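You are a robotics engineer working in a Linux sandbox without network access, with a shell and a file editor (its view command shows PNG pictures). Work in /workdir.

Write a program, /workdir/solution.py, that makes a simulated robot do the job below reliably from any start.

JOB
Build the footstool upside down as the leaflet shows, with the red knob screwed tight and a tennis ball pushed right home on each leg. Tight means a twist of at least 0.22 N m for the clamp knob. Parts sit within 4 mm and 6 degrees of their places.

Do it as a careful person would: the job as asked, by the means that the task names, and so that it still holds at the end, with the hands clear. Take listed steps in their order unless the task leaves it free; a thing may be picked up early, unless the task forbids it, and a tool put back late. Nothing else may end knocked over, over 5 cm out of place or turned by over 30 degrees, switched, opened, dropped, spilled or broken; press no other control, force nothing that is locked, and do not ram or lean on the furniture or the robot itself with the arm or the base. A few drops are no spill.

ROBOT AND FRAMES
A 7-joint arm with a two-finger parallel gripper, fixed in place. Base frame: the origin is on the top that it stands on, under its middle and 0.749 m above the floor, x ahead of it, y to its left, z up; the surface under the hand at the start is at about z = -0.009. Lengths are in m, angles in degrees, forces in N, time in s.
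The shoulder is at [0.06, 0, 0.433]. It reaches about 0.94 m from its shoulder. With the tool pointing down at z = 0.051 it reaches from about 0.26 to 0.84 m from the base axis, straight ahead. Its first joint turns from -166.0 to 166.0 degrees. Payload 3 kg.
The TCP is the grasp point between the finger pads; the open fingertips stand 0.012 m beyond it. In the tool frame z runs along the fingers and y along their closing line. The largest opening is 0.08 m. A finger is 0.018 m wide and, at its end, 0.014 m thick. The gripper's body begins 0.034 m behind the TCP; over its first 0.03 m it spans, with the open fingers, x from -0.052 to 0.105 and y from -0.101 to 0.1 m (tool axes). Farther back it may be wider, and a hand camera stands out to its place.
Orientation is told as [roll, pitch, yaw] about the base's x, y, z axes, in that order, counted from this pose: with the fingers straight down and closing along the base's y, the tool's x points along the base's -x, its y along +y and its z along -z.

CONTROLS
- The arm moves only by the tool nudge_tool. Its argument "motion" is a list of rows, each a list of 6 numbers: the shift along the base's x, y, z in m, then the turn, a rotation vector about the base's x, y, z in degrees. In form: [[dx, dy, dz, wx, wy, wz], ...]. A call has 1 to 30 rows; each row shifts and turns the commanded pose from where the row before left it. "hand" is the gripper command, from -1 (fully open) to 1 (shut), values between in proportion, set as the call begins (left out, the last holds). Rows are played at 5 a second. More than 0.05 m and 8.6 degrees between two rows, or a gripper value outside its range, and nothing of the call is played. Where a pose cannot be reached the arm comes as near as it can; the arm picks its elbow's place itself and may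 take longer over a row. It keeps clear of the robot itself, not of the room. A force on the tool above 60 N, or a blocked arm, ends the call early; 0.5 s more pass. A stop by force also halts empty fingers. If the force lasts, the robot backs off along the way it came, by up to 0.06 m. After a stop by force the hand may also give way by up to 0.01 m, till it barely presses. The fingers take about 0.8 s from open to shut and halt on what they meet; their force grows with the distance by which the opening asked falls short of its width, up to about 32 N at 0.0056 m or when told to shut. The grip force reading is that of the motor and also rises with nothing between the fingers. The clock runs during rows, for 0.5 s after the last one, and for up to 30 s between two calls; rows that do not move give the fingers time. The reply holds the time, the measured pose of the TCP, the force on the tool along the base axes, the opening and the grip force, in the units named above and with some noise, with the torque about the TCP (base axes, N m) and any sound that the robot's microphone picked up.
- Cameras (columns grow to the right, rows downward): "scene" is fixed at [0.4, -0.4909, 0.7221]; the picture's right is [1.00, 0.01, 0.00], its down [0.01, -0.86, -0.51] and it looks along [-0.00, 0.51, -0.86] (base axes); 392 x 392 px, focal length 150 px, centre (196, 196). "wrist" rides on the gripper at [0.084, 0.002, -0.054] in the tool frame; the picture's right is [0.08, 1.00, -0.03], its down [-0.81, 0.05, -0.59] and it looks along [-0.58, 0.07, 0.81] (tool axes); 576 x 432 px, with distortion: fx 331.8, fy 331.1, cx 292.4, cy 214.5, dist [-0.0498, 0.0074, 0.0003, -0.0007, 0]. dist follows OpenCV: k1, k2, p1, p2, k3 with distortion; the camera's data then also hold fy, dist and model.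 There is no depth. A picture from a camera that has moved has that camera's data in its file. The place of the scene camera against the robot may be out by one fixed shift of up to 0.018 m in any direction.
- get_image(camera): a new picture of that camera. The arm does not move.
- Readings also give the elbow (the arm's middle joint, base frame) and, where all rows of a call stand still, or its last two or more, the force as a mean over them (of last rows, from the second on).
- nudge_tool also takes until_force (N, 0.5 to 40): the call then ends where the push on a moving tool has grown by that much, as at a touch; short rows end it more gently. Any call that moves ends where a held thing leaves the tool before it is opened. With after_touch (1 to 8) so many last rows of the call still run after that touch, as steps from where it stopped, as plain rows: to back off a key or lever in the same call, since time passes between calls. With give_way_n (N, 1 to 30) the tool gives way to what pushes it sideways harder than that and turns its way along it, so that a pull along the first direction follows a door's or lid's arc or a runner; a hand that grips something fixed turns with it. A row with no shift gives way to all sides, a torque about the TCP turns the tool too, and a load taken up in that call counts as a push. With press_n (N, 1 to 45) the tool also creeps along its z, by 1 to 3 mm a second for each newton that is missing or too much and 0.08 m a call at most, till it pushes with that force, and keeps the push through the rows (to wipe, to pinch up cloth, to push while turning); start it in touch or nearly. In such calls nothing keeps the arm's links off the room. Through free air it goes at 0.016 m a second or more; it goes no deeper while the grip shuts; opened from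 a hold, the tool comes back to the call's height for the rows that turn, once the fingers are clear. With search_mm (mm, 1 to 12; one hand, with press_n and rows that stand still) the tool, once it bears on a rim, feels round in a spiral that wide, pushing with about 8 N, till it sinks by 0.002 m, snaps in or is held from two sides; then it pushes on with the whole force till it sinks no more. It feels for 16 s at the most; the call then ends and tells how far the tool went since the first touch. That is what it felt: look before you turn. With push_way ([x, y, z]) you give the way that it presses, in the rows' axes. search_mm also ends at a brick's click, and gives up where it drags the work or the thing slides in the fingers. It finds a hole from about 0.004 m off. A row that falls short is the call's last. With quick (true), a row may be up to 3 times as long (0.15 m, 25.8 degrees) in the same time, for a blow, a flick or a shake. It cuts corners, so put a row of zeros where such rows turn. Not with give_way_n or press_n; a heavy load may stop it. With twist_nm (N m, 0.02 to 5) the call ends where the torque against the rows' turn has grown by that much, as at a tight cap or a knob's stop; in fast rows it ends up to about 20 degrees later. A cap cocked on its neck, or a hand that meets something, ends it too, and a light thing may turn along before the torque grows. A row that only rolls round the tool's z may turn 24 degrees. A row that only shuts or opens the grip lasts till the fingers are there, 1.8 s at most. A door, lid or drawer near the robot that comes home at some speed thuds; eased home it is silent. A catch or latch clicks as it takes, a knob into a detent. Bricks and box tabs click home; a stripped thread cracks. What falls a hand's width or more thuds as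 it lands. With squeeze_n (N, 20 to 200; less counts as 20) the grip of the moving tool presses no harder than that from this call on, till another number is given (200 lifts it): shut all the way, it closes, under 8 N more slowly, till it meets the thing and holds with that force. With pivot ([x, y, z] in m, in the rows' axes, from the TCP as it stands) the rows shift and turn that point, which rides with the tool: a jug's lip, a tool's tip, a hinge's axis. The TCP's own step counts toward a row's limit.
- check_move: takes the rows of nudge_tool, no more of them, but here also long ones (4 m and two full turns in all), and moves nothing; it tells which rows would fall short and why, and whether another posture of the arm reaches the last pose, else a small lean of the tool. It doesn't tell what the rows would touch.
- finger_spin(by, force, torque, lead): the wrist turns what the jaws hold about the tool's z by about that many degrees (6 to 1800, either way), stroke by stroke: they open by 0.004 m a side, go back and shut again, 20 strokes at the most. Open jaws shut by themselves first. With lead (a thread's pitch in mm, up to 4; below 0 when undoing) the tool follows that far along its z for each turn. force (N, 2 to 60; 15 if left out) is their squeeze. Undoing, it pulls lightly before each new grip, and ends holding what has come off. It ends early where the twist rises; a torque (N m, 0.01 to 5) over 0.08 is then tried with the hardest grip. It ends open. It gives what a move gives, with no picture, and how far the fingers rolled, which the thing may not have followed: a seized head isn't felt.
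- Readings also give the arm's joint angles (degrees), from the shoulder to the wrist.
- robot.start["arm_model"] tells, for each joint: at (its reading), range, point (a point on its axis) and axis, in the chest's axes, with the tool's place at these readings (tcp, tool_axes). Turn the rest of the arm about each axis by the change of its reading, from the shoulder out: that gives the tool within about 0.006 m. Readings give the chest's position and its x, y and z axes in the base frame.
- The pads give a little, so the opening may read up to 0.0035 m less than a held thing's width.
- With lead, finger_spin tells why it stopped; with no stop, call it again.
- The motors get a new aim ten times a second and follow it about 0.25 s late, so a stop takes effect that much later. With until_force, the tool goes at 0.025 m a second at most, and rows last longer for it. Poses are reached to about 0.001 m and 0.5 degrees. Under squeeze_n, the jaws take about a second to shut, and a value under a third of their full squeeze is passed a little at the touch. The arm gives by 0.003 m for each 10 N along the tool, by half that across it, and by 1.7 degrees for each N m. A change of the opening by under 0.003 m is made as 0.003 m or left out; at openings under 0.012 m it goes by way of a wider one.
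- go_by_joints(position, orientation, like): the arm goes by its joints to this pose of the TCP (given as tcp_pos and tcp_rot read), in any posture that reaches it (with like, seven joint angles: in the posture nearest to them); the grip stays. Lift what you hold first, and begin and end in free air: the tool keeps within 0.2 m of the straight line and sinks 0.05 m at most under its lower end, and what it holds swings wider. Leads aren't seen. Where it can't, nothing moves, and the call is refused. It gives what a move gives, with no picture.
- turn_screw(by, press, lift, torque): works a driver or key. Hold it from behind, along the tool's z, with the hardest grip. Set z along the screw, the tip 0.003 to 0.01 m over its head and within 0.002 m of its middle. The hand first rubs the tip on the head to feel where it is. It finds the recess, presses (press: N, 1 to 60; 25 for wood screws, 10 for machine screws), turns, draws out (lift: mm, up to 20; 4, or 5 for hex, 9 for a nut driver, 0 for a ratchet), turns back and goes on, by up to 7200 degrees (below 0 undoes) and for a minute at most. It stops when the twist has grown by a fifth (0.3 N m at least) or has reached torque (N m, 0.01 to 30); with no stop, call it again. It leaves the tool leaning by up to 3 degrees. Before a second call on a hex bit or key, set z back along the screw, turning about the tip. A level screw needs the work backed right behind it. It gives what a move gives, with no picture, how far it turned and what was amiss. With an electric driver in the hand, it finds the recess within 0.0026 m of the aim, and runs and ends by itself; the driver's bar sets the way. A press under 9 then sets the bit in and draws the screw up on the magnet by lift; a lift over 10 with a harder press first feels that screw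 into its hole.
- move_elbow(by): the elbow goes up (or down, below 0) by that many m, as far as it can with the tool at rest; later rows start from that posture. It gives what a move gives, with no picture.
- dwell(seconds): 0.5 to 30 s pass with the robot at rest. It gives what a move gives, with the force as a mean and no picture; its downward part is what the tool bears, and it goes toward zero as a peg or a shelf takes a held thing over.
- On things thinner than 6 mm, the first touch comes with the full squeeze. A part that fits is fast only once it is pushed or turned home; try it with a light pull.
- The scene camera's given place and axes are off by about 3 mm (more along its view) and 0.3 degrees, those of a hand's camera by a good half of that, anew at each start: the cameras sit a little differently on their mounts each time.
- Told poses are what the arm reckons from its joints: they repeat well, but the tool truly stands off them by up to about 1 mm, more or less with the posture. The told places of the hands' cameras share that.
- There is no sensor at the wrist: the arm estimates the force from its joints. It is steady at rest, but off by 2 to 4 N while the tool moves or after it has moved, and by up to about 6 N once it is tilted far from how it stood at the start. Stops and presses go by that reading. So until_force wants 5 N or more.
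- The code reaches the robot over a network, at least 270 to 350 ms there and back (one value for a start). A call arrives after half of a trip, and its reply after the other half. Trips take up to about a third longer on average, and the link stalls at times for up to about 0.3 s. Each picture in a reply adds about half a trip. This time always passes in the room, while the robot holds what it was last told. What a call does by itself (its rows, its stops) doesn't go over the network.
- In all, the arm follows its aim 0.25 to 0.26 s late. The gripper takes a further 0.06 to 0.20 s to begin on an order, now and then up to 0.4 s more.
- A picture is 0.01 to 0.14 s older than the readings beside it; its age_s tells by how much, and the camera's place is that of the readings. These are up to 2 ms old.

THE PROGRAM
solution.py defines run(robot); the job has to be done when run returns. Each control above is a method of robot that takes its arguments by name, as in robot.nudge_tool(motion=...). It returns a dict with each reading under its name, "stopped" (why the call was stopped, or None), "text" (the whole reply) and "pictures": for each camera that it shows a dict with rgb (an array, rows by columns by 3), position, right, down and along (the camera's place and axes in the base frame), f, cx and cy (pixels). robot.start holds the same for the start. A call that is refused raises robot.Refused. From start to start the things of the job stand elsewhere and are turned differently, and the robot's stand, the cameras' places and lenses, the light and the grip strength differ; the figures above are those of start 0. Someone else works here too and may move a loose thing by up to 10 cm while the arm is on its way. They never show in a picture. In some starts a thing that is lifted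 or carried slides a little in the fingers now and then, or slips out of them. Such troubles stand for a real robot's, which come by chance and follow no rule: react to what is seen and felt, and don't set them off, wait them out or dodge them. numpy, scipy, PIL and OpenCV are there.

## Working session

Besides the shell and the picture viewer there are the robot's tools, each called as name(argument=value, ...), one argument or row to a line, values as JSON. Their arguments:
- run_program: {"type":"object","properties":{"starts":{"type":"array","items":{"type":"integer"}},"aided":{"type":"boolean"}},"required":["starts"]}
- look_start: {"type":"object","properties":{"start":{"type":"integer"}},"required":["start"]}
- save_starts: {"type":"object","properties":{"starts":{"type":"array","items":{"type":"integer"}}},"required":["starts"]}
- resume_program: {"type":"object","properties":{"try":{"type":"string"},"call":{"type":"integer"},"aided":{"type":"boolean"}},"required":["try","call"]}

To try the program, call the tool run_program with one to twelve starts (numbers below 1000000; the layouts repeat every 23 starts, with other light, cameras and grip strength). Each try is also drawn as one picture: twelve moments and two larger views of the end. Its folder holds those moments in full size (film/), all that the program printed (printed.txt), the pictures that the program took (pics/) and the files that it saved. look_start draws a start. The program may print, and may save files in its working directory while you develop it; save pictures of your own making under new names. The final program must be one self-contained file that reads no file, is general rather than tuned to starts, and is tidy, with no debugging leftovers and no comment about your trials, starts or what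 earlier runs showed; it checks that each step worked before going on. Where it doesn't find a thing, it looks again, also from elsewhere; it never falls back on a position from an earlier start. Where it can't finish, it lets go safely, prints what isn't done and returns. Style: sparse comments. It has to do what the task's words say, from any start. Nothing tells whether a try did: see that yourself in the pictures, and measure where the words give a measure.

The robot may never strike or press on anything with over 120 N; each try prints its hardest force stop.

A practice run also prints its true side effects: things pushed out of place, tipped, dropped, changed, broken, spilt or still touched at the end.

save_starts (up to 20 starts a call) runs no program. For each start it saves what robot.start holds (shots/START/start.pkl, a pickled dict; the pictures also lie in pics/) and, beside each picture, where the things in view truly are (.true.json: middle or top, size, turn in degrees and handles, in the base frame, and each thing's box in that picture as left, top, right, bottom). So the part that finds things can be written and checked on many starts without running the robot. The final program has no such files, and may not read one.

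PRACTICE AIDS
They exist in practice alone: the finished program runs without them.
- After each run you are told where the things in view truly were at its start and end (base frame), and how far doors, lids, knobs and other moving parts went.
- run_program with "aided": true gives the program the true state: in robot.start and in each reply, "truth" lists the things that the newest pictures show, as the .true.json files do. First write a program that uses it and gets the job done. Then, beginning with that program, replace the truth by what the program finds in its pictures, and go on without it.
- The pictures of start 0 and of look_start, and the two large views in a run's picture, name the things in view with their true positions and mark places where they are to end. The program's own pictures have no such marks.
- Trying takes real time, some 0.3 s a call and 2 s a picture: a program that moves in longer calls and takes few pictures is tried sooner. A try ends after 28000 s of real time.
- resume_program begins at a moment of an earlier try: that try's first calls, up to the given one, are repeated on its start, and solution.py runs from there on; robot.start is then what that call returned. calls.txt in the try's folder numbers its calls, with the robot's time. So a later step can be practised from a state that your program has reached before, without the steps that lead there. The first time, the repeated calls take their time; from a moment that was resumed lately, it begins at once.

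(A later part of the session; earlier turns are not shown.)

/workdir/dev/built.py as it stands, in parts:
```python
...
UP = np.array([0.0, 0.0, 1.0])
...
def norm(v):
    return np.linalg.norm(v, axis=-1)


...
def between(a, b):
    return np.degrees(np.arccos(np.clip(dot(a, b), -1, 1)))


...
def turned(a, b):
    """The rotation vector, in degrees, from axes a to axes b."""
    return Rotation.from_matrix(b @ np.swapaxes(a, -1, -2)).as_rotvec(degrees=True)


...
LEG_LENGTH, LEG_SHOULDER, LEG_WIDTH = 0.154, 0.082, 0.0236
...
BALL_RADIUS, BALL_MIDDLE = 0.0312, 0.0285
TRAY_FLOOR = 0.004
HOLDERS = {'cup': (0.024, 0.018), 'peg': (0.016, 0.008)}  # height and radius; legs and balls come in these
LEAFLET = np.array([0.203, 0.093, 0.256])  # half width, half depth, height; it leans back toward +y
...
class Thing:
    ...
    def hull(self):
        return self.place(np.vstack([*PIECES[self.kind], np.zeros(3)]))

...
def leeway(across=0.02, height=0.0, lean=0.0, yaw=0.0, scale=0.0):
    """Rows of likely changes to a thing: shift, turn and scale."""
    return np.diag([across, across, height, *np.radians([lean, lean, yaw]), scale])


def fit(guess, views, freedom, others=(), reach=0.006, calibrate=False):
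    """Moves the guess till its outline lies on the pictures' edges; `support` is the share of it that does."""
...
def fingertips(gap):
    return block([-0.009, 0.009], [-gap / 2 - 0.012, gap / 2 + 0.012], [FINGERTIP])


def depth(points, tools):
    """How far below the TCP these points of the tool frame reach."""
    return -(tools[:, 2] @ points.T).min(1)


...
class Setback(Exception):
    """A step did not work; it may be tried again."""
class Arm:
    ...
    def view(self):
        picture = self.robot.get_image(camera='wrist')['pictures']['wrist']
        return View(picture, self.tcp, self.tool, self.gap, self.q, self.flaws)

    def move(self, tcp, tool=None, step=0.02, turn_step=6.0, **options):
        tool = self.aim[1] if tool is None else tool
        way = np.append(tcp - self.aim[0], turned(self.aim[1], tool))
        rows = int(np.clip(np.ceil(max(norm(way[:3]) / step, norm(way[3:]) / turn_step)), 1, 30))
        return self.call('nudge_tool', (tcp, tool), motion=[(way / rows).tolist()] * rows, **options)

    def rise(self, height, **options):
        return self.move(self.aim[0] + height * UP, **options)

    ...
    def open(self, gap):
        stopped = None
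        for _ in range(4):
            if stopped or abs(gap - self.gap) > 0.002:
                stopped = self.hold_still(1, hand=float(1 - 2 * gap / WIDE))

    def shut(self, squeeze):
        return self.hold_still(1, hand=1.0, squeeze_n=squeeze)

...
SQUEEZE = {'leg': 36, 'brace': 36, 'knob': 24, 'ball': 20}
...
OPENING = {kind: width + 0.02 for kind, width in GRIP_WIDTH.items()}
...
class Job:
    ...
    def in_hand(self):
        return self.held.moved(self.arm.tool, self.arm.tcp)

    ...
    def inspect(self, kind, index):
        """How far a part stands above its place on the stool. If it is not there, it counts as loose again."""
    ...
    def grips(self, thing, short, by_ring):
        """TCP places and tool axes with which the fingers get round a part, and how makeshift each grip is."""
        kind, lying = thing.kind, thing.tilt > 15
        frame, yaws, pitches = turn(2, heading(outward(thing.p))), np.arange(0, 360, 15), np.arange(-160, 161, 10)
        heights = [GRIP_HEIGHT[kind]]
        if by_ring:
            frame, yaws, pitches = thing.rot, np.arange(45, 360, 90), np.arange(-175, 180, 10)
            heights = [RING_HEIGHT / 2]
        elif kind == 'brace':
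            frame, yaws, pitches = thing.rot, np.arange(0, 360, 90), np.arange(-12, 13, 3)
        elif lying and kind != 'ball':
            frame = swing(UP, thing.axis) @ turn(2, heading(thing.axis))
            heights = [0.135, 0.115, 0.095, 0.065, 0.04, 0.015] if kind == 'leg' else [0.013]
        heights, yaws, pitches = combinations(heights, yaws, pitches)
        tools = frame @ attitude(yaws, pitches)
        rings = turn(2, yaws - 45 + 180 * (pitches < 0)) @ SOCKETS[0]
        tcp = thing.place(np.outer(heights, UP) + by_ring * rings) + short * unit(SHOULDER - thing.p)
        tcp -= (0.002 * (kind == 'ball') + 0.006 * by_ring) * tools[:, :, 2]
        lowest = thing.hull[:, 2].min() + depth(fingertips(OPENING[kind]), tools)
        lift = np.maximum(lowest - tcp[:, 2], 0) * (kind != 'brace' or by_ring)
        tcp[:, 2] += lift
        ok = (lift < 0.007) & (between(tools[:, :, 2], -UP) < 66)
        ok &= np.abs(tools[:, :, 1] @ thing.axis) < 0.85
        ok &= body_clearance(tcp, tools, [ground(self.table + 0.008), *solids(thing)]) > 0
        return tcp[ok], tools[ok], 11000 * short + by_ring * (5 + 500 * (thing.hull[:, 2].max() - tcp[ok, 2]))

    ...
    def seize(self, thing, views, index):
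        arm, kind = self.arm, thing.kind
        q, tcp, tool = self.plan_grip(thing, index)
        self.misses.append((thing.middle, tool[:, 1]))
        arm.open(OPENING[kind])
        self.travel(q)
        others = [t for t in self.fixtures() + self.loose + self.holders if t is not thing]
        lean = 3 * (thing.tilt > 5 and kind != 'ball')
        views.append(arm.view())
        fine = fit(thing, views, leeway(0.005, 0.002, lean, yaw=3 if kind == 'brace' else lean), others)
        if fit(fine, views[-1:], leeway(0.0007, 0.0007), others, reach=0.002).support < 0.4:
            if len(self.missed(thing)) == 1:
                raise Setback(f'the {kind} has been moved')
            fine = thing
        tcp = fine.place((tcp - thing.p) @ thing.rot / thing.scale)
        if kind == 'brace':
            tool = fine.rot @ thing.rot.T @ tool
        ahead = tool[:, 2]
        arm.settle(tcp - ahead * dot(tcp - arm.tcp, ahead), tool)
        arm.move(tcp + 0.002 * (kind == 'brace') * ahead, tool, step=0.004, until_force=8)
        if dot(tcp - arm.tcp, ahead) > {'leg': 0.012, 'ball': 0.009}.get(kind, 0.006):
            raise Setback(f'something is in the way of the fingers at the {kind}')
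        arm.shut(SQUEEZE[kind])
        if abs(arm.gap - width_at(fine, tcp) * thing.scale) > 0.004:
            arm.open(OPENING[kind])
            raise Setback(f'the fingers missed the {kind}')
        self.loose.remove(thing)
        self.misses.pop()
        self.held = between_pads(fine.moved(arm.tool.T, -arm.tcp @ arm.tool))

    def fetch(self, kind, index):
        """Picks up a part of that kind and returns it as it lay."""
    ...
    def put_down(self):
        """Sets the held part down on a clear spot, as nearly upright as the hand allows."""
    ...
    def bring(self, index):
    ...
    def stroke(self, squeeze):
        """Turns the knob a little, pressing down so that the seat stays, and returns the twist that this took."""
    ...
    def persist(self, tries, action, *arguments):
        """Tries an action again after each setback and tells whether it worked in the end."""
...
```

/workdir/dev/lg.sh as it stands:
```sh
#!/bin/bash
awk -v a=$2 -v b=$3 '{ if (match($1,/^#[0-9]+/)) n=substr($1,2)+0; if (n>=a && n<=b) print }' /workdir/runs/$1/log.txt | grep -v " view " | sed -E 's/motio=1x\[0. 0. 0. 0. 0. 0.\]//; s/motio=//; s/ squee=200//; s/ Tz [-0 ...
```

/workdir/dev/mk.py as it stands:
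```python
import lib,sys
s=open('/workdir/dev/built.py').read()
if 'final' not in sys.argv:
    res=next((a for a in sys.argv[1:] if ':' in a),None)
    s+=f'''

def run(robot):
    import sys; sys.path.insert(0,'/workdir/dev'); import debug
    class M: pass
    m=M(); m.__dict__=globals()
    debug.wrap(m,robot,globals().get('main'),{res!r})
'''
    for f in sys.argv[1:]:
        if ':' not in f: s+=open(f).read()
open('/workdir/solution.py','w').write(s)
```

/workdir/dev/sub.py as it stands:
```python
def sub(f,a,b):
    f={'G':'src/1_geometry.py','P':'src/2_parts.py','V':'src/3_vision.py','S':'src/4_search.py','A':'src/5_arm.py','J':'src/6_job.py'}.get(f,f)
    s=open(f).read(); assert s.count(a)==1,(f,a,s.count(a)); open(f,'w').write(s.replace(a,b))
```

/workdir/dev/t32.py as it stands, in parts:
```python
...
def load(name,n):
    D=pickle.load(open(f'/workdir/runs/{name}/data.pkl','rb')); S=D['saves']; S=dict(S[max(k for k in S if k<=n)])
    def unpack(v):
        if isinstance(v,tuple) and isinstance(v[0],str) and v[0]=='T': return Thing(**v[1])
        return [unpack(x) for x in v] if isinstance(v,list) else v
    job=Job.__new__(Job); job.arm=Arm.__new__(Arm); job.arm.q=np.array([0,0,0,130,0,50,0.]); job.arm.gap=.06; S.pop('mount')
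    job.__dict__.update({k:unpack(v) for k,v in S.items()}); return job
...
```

View /workdir/tmp/a.png

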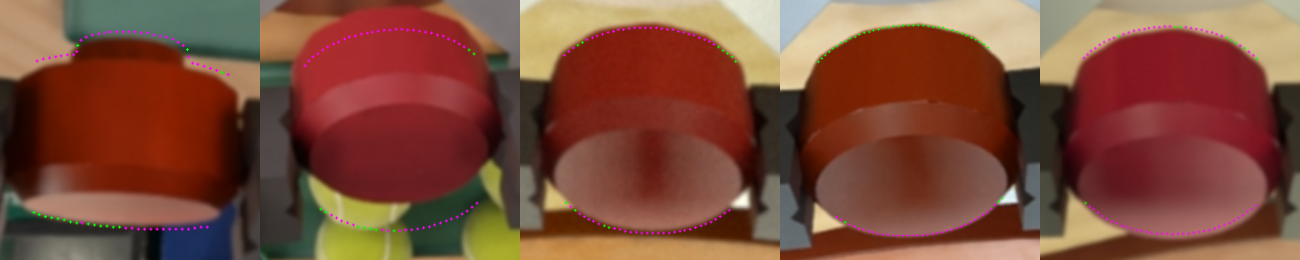

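```bash
cd /workdir/dev; cat > t64.py <<'E'
import glob,json,numpy as np,sys
for r in sys.argv[1:]:
    F=sorted(glob.glob(f'/workdir/runs/{r}/pics/*_wrist.json'),key=lambda f:int(f.split('/')[-1].split('_')[0])); p=0;o=[]
    for f in F:
        n=int(f.split('/')[-1].split('_')[0]); j=json.load(open(f))
        if n-p>=11 and .17<j['position'][2]<.2: o.append(f"{n}:{np.degrees(np.arctan2(j['right'][1],j['right'][0])):.0f}")
        p=n
    print(r,*o)
E
python3 t64.py 074_start1018 074_start1012 074_start1014 074_start1013 074_start1015 074_start1011; python3 - <<'E'
from sub import sub
sub('J','''        for _ in range(4):
            lying = not self.held and self.fetch(kind, index).tilt > 15
            awkward = lying and (kind == 'knob' or kind == 'leg' and norm(self.held.p) < LEG_SHOULDER)
''','''        for regrips in range(4):
            lying = not self.held and self.fetch(kind, index).tilt > 15
            slanting = not regrips and between(self.held.axis, -UP) > 15
            awkward = {'knob': lying or slanting, 'leg': lying and norm(self.held.p) < LEG_SHOULDER}.get(kind)
''')
sub('J','''        self.bring(index)
        self.arm.snapped = False
''','''        self.bring(index)
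        if kind == 'knob' and self.setbacks < 2:
            if fit(self.in_hand(), [self.arm.view()], leeway(0.0005, 0.0005), reach=0.002).support < 0.6:
                self.put_down()
                raise Setback('the knob has shifted in the fingers')
        self.arm.snapped = False
''')
E
```

```text
074_start1018 195:-28 474:144 487:144 501:143 514:143 527:139 540:132 554:126 585:122 599:118 612:115 625:112 638:110 652:107 665:106 697:-165 710:-167
074_start1012 358:82
074_start1014 482:95 496:95
074_start1013 329:157 343:157 364:89 421:157
074_start1015 391:-169
074_start1011 352:-155
```

```bash
cd /workdir/dev; python3 - <<'E'
from sub import sub
sub('J','''        arm, twists = self.arm, []
        yaw = 90''','''        arm, twists, before = self.arm, [], self.seat.rot
        yaw = 90''')
sub('J','''            twists.append(self.stroke(squeeze))
''','''            twists.append(self.stroke(squeeze, press=14 if norm(turned(before, self.seat.rot)) > 3 else 8))
''')
sub('J','def stroke(self, squeeze):','def stroke(self, squeeze, press):')
sub('J','-3]], press_n=8)','-3]], press_n=press)')
E
python3 mk.py
```

```text
(no output)
```

run_program(
  starts=[1018,29,233,38],
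  aided=true,
)

```text
start 1018: the simulator could not run this start; take another

start 29: the simulator could not run this start; take another

start 233: the simulator could not run this start; take another

start 38: the simulator could not run this start; take another
```

```bash
cd /workdir/dev; python3 ev.py 076
```

```text
(no output)
```

```bash
cd /workdir; python3 -c "import solution; print('imports ok')"; tail -8 solution.py; ls -d runs/07[5-9]* ; ls runs/076_* 2>/dev/null | head; free -m; df -h /workdir /tmp | cat; ps -u $UID -o pid,rss,etime,cmd --sort=-rss | head -6 | cut -c1-140
```

```text
imports ok
    Job(robot).build()


def run(robot):
    import sys; sys.path.insert(0,'/workdir/dev'); import debug
    class M: pass
    m=M(); m.__dict__=globals()
    debug.wrap(m,robot,globals().get('main'),None)
runs/075_start1018
               total        used        free      shared  buff/cache   available
Mem:            3984         375        3443          13         422        3609
Swap:              0           0           0
Filesystem      Size  Used Avail Use% Mounted on
/dev/vda        252G  7.6G   74G  10% /
/dev/vda        252G  7.6G   74G  10% /
  PID   RSS     ELAPSED CMD
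18351  3948       00:00 ps -u 1000 -o pid,rss,etime,cmd --sort=-rss
  451  3748    23:18:08 bash /dev/fd/3
18338  3484       00:00 bash /dev/fd/3
18353  3288       00:00 cut -c1-140
18352  3260       00:00 head -6
```

run_program(
  starts=[1041,1064,1049],
  aided=true,
)

```text
start 1041: the program ran to its end; ended at 1084 s after 465 calls; force stops 1, the hardest at 60 N; side effects: none; picture: runs/077_start1041/film.png
truly, at the start (base frame, m): footstool leg middle [0.79, 0.207, 0.073], turned -20.0 degrees; footstool leg middle [0.09, 0.245, 0.073], turned 108.0 degrees; footstool leg middle [0.725, 0.206, 0.073], turned 135.0 degrees; footstool leg middle [0.061, 0.274, 0.073], turned 98.0 degrees; cross brace middle [0.179, 0.341, 0.006], turned -143.0 degrees; tennis ball middle [0.77, 0.285, 0.027], turned 9.0 degrees; tennis ball middle [0.678, 0.284, 0.027], turned 89.0 degrees; tennis ball middle [0.769, 0.378, 0.027], turned -175.0 degrees; tennis ball middle [0.676, 0.376, 0.027], turned 140.0 degrees; clamp knob middle [0.19, 0.207, 0.009], turned -42.0 degrees; footstool seat middle [0.457, 0.268, 0.059], turned -118.0 degrees; brace tray middle [0.164, 0.318, 0.009], turned 148.0 degrees
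truly, at the end (base frame, m): footstool leg middle [0.54, 0.292, 0.091], turned 42.0 degrees; footstool leg middle [0.434, 0.35, 0.091], turned 19.0 degrees; footstool leg middle [0.481, 0.186, 0.091], turned -174.0 degrees; footstool leg middle [0.376, 0.244, 0.091], turned 50.0 degrees; cross brace middle [0.457, 0.268, 0.103], turned 151.0 degrees; tennis ball middle [0.481, 0.186, 0.142], turned -30.0 degrees; tennis ball middle [0.434, 0.349, 0.142], turned 81.0 degrees; tennis ball middle [0.54, 0.292, 0.142], turned -174.0 degrees; tennis ball middle [0.376, 0.244, 0.142], turned 161.0 degrees; clamp knob middle [0.458, 0.268, 0.121], turned -82.0 degrees; footstool seat middle [0.458, 0.268, 0.059], turned -119.0 degrees; tennis ball tray middle [0.723, 0.299, 0.009], turned -179.0 degrees; footstool leaflet middle [0.735, 0.049, 0.119], turned -176.0 degrees

start 1064: the program ran to its end; ended at 1106 s after 494 calls; force stops 1, the hardest at 80 N; side effects: none; picture: runs/077_start1064/film.png
truly, at the start (base frame, m): footstool leg middle [0.79, 0.207, 0.073], turned -20.0 degrees; footstool leg middle [0.09, 0.245, 0.073], turned 108.0 degrees; footstool leg middle [0.725, 0.206, 0.073], turned 135.0 degrees; footstool leg middle [0.061, 0.274, 0.073], turned 98.0 degrees; cross brace middle [0.179, 0.341, 0.006], turned -143.0 degrees; tennis ball middle [0.77, 0.285, 0.027], turned 9.0 degrees; tennis ball middle [0.678, 0.284, 0.027], turned 89.0 degrees; tennis ball middle [0.769, 0.378, 0.027], turned -175.0 degrees; tennis ball middle [0.676, 0.376, 0.027], turned 140.0 degrees; clamp knob middle [0.19, 0.207, 0.009], turned -42.0 degrees; footstool leaflet middle [0.736, 0.052, 0.119], turned -179.0 degrees;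 footstool seat middle [0.457, 0.268, 0.059], turned -118.0 degrees; tennis ball tray middle [0.724, 0.298, 0.009], turned -179.0 degrees
truly, at the end (base frame, m): footstool leg middle [0.539, 0.292, 0.091], turned -57.0 degrees; footstool leg middle [0.433, 0.35, 0.091], turned 20.0 degrees; footstool leg middle [0.481, 0.186, 0.091], turned 97.0 degrees; footstool leg middle [0.376, 0.244, 0.091], turned 50.0 degrees; cross brace middle [0.458, 0.268, 0.103], turned 151.0 degrees; tennis ball middle [0.481, 0.186, 0.142], turned 10.0 degrees; tennis ball middle [0.433, 0.35, 0.142], turned 150.0 degrees; tennis ball middle [0.539, 0.292, 0.142], turned -174.0 degrees; tennis ball middle [0.376, 0.245, 0.142], turned 102.0 degrees; clamp knob middle [0.457, 0.268, 0.121], turned -61.0 degrees; footstool seat middle [0.457, 0.268, 0.059], turned -119.0 degrees; tennis ball tray middle [0.724, 0.298, 0.009], turned -179.0 degrees; footstool leaflet middle [0.736, 0.052, 0.119], turned -179.0 degrees

start 1049: the program ran to its end; ended at 1084 s after 471 calls; force stops 0; side effects: none; picture: runs/077_start1049/film.png
truly, at the start (base frame, m): footstool leg middle [0.632, 0.093, 0.08], turned 123.0 degrees; footstool leg middle [0.15, -0.436, 0.08], turned 108.0 degrees; footstool leg middle [0.587, 0.044, 0.08], turned 148.0 degrees; footstool leg middle [0.093, -0.472, 0.08], turned 150.0 degrees; cross brace middle [0.085, -0.319, 0.011], turned -62.0 degrees; tennis ball middle [0.56, 0.134, 0.033], turned -111.0 degrees; tennis ball middle [0.494, 0.064, 0.033], turned 167.0 degrees; tennis ball middle [0.489, 0.199, 0.033], turned -56.0 degrees; tennis ball middle [0.424, 0.129, 0.033], turned -141.0 degrees; footstool leaflet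 middle [0.7, -0.062, 0.132], turned -136.0 degrees; tennis ball tray middle [0.516, 0.109, 0.013], turned -133.0 degrees; footstool seat middle [0.319, -0.097, 0.065], turned -152.0 degrees
truly, at the end (base frame, m): footstool leg middle [0.417, -0.167, 0.099], turned 71.0 degrees; footstool leg middle [0.342, -0.066, 0.099], turned 105.0 degrees; footstool leg middle [0.317, -0.24, 0.099], turned 96.0 degrees; footstool leg middle [0.243, -0.14, 0.099], turned 176.0 degrees; cross brace middle [0.33, -0.153, 0.111], turned -53.0 degrees; tennis ball middle [0.417, -0.167, 0.152], turned 175.0 degrees; tennis ball middle [0.243, -0.14, 0.152], turned -167.0 degrees; tennis ball middle [0.317, -0.24, 0.152], turned 171.0 degrees; tennis ball middle [0.342, -0.066, 0.152], turned 36.0 degrees; clamp knob middle [0.33, -0.153, 0.13], turned -108.0 degrees; footstool seat middle [0.33, -0.153, 0.065], turned -144.0 degrees; footstool leaflet middle [0.7, -0.062, 0.132], turned -136.0 degrees; tennis ball tray middle [0.517, 0.108, 0.013], turned -133.0 degrees
```

```bash
cd /workdir/dev; ls -d ../runs/07[6-9]*; python3 ev.py 076; python3 ev.py 077
```

```text
../runs/077_start1041
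../runs/077_start1049
../runs/077_start1064
== 077_start1041 #54 got leg tilt 0.0/0 pitch 20 x2; #159 FORCE 60; #160 got knob tilt 0.0/4 pitch -20; #160 putdown; #349 TIGHT 0.3350000000000001 [0.16, 0.34, 0.64]; #349 The knob is tight at 0.34 N m.; #465 The footstool is built.
== 077_start1049 #50 findseat; #85 got leg tilt 0.0/0 pitch 30; #351 TIGHT 0.40714285714285714 [0.49, 0.41]; #351 The knob is tight at 0.41 N m.; #392 got ball tilt 0.0/0 pitch 30; #471 The footstool is built.
== 077_start1064 #53 got leg tilt 0.0/0 pitch 20 x2; #153 FORCE 80; #154 the fingers missed the knob.; #168 got knob tilt 0.0/0 pitch -20; #168 putdown; #377 TIGHT 0.46571428571428575 [0.17, 0.47, 0.48]; #377 The knob is tight at 0.47 N m.; #494 The footstool is built.
```

```bash
cd /workdir/dev; ./lg.sh 077_start1041 154 160 190; ./lg.sh 077_start1064 148 168 190 | grep -v FOUND; grep -h "STEP knob" ../runs/077_start10{41,64}/log.txt; grep -n "def fingertips" -A6 src/5_arm.py;  grep -n "def depth" -A5 src/*.py; grep -n "^FINGERTIP\|^PALM\|FINGERTIP," src/*.py | head -3
```

```text
 #154 go_by [58 12 -5 142 13 45 -166] -> [290.6 335.5 194.1] [0.2 -19.9 -152.4] F [1. 0.5 -0.1] gap 51.1 
 #155 go_by [61 24 -2 160 41 17 -189] -> [208.9 216.7 74.1] [-0.3 -19.9 -152.3] F [1.6 0.5 0.4] gap 51.1 
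 #157 nudge 1x[0.1 0.2 0.2 ] -> [208.7 216.6 73.8] [-0.2 -20. -152.3] F [1.3 0.8 0.9] gap 51.1 
 #158 nudge 15x[-18.1 -9.5 -56.1 ] until=8 -> [191. 207.6 19. ] [-0.2 -20. -152.4] F [0.9 0.5 1.3] gap 51.1 row 15: 
 #159 nudge hand=1.0 squee=24 -> [191.7 209.2 20.8] [0. -20. -152.3] F [1.8 1.1 -0.4] gap 30.2 row 1: passed its limit at 60 N (the readings 
 #160 nudge 7x[0. 0. 65. ] -> [191.6 208.2 86.1] [-0.1 -20. -152.2] F [-0.5 -0.4 -1.2] gap 30.2 
 GOT knob [190.8 206.9 -1.8] s0.99 tool [23.6 1.9 61.8] tilt 0.0/4
PUTDOWN knob
 #148 nudge hand=-0.275 -> [299.4 172.7 201.4] [-0.1 -20. 164.8] F [1.8 -1. -0.5] gap 50.8 
 #149 go_by [58 12 -5 142 13 45 -166] -> [290.1 336.6 194. ] [0. -19.9 -152.1] F [1.5 -2.3 -1. ] gap 50.8 
 #150 go_by [61 24 -2 160 41 17 -189] -> [208.5 216.9 73.9] [0. -20. -152.1] F [1. -1.8 -0.6] gap 50.8 
 #152 nudge 15x[-18. -9.6 -56.4 ] until=8 -> [190.7 207.9 18.2] [0.1 -20.1 -152.1] F [0.6 -1.3 -1.3] gap 50.8 row 15: 
 #153 nudge hand=1.0 squee=24 -> [191.3 209.1 21.3] [0.2 -19.6 -151.9] F [0.7 -0.8 -0.8] gap 40.5 row 1: passed its limit at 80 N (the readings 
 #154 nudge hand=-0.275 -> [190.8 209.1 20.4] [0.2 -19.7 -152.2] F [1.1 -1.7 -1.3] gap 51.3 
PRINT Setback: the fingers missed the knob.
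 #155 nudge 3x[13.3 7.5 57. ] -> [203.3 216.3 77.9] [0.2 -19.7 -152.2] F [0.6 -1.8 -1.9] gap 51.3 
STEP knob 0 at #155 cpu 77
 #156 nudge hand=-1.0 -> [203.2 216.5 77.6] [0.2 -19.7 -152.2] F [0.6 -1.8 -2. ] gap 80.1 
 #157 go_by [55 -7 3 163 0 34 -182] -> [234.2 272.8 219.8] [0.4 -10. -120.1] F [-0.7 -0.5 -0.5] gap 80.1 
 #159 go_by [7 -6 26 165 29 38 -158] -> [299.3 173.3 202.3] [0.2 -20.1 164.7] F [-0.2 -1.2 -1. ] gap 80.1 
 #161 nudge hand=-0.275 -> [299.3 173.5 202.3] [0.2 -20. 164.9] F [-0.2 -1.2 -0.9] gap 51.0 
 #162 go_by [93 3 -39 169 44 27 -167] -> [209.6 209.1 153.9] [0.2 -20.2 178.3] F [1.8 -1.1 -0.3] gap 51.0 
 #163 go_by [39 25 16 161 57 11 -182] -> [210. 208.8 74. ] [-0.1 -19.8 178.3] F [0.8 -1.8 -1.1] gap 51.0 
 #165 nudge 1x[0.2 0.2 0.5 ] -> [210. 208.9 74.1] [-0.1 -19.9 178.3] F [0.6 -2. -1.1] gap 51.0 
 #166 nudge 16x[-20.5 0.6 -56.5 ] until=8 -> [190.9 209.1 20.9] [0. -19.8 178.3] F [1.3 -0.6 -0.3] gap 51.2 row 16: 
 #167 nudge hand=1.0 squee=24 -> [190.8 209.1 21. ] [0. -19.8 178.3] F [0.8 -0.6 0.7] gap 29.9 
 #168 nudge 7x[0. 0. 65. ] -> [190.1 209.3 85.5] [0. -19.9 178.3] F [1.7 -0.5 -0.7] gap 29.9 
 GOT knob [188.8 209.5 -2. ] s0.99 tool [24. -0.6 60.8] tilt 0.0/0
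PUTDOWN knob
STEP knob 0 at #147 cpu 80
STEP knob 0 at #142 cpu 71
STEP knob 0 at #155 cpu 77
70:def fingertips(gap):
71-    return block([-0.009, 0.009], [-gap / 2 - 0.012, gap / 2 + 0.012], [FINGERTIP])
72-
73-
74-def depth(points, tools):
75-    """How far below the TCP these points of the tool frame reach."""
76-    return -(tools[:, 2] @ points.T).min(1)
src/5_arm.py:74:def depth(points, tools):
src/5_arm.py-75-    """How far below the TCP these points of the tool frame reach."""
src/5_arm.py-76-    return -(tools[:, 2] @ points.T).min(1)
src/5_arm.py-77-
src/5_arm.py-78-
src/5_arm.py-79-def hand_shape(gap, *held):
src/5_arm.py:7:FINGERTIP, PALM, WIDE = 0.012, 0.034, 0.08
```

```bash
cd /workdir/dev; python3 - <<'E'
from sub import sub
sub('P','TRAY_FLOOR = 0.004\n','TRAY_FLOOR, TRAY_WALL = 0.004, 0.008\n')
sub('J','''        lowest = thing.hull[:, 2].min() + depth(fingertips(OPENING[kind]), tools)
''','''        lowest = thing.hull[:, 2].min() + depth(fingertips(OPENING[kind]), tools)
        lowest += TRAY_WALL * (kind == 'knob' and not lying)
''')
sub('J','''        arm.move(tcp + 0.002 * (kind == 'brace') * ahead, tool, step=0.004, until_force=8)
''','''        touched = arm.move(tcp + 0.002 * (kind == 'brace') * ahead, tool, step=0.004, until_force=8)
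''')
sub('J','''        arm.shut(SQUEEZE[kind])
''','''        if touched and kind != 'brace':
            arm.rise(0.0015)
        arm.shut(SQUEEZE[kind])
''')
E
cat > x10.py <<'E'


def main(job):
    job.persist(3, job.insert, 'knob', 0)
    job.inspect('knob', 0)
E
python3 mk.py x10.py 077_start1064:142
```

```text
(no output)
```

resume_program(
  try="077_start1064",
  call=142,
  aided=true,
)

```text
start 1064: the program ran to its end; ended at 438 s after 42 calls; force stops 0; side effects: none; picture: runs/078_start1064/film.png
truly, at the start (base frame, m): footstool leg middle [0.79, 0.207, 0.073], turned -20.0 degrees; footstool leg middle [0.09, 0.245, 0.073], turned 108.0 degrees; footstool leg middle [0.725, 0.206, 0.073], turned 135.0 degrees; footstool leg middle [0.061, 0.274, 0.073], turned 98.0 degrees; cross brace middle [0.179, 0.341, 0.006], turned -143.0 degrees; tennis ball middle [0.77, 0.285, 0.027], turned 9.0 degrees; tennis ball middle [0.678, 0.284, 0.027], turned 89.0 degrees; tennis ball middle [0.769, 0.378, 0.027], turned -175.0 degrees; tennis ball middle [0.676, 0.376, 0.027], turned 140.0 degrees; clamp knob middle [0.19, 0.207, 0.009], turned -42.0 degrees; footstool leaflet middle [0.736, 0.052, 0.119], turned -179.0 degrees; footstool seat middle [0.457, 0.268, 0.059], turned -118.0 degrees; tennis ball tray middle [0.724, 0.298, 0.009], turned -179.0 degrees
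truly, at the end (base frame, m): footstool leg middle [0.538, 0.291, 0.091], turned -58.0 degrees; footstool leg middle [0.432, 0.349, 0.091], turned 19.0 degrees; footstool leg middle [0.481, 0.186, 0.091], turned 97.0 degrees; footstool leg middle [0.375, 0.244, 0.091], turned 50.0 degrees; cross brace middle [0.457, 0.268, 0.103], turned 152.0 degrees; tennis ball middle [0.77, 0.285, 0.027], turned 9.0 degrees; tennis ball middle [0.678, 0.284, 0.027], turned 89.0 degrees; tennis ball middle [0.769, 0.378, 0.027], turned -175.0 degrees; tennis ball middle [0.676, 0.376, 0.027], turned 140.0 degrees; clamp knob middle [0.457, 0.267, 0.128], turned -57.0 degrees; footstool seat middle [0.457, 0.267, 0.059], turned -119.0 degrees; tennis ball tray middle [0.724, 0.298, 0.009], turned -179.0 degrees; footstool leaflet middle [0.736, 0.052, 0.119], turned -179.0 degrees; brace tray middle [0.163, 0.324, 0.009], turned 148.0 degrees
```

```bash
cd /workdir/dev; ./lg.sh 078_start1064 150 200 170 | grep -v "FOUND\|go_by\|SEAT" | grep "until\|hand=1\|press\|^ [A-Z]\|^[A-Z]"
```

```text
 #153 nudge 16x[-18.3 -9.7 -57. ] until=8 -> [191.1 207.4 19.1] [0. -20. -151.9] F [0.9 -2. -0.3] gap 50.8 
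 #154 nudge hand=1.0 squee=24 -> [191. 208. 20.7] [0.2 -19.8 -151.9] F [1.2 -2.2 3.3] gap 30.3 
 GOT knob [189.7 207.3 -2.1] s0.97 tool [23.8 0.4 61.1] tilt 0.0/4
PUTDOWN knob
 #158 nudge 24x[0. -0. -58. ] until=6 -> [180.1 341.9 20.7] [-0.3 -19.8 -120.1] F [0.7 -0.7 0. ] gap 30.3 row 22: 
 LETGO knob [179.3 340.8 -2.2] s0.99 tool [2.6 0.3 0.8] tilt 0.3/4
 #169 nudge 16x[0.1 0.1 -60.2 ] until=8 -> [177.9 339.4 16.7] [0. -0.1 -169.1] F [0.5 -1. 0.8] gap 51.0 
 #170 nudge hand=1.0 squee=24 -> [177.9 339.5 16.9] [0. -0.1 -169.1] F [0.8 -1. 0.8] gap 30.9 
 GOT knob [177. 339.4 -2. ] s1.00 tool [0.2 -0.4 66.4] tilt 0.0/0
 HELD knob [456.2 267.6 150.2] s1.00 tool [0.4 0.2 1.3] tilt 0.1/0
 #179 nudge 11x[0. 0. -27.3 ] until=8 -> [457.2 267.3 135.6] [0.1 0. 152.7] F [-0.1 -1.5 -0.3] gap 30.9 row 10: 
 #180 nudge 8x[0. 0. 0. ] press=12 -> [457.3 267.3 135.5] [0.1 0. 152.8] F [-4.2 -4. 12.2] gap 30.9 
 LETGO knob [456.6 267.6 116.4] s1.00 tool [-0.6 -0.4 1.1] tilt 0.1/0
 INSPECT knob 0 5.9
END [('leg', 0), ('leg', 1), ('leg', 2), ('leg', 3), ('brace', 0)]
```

```bash
cd /workdir/dev; python3 - <<'E'
from sub import sub
sub('P','0.004, 0.008\n','0.004, 0.009\n')
E
python3 mk.py final; awk 'length>120' ../solution.py; cp ../solution.py ../tmp/final_079.py; cp -r src ../tmp/src_079; tail -3 ../solution.py
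```

```text
def run(robot):
    Job(robot).build()
```

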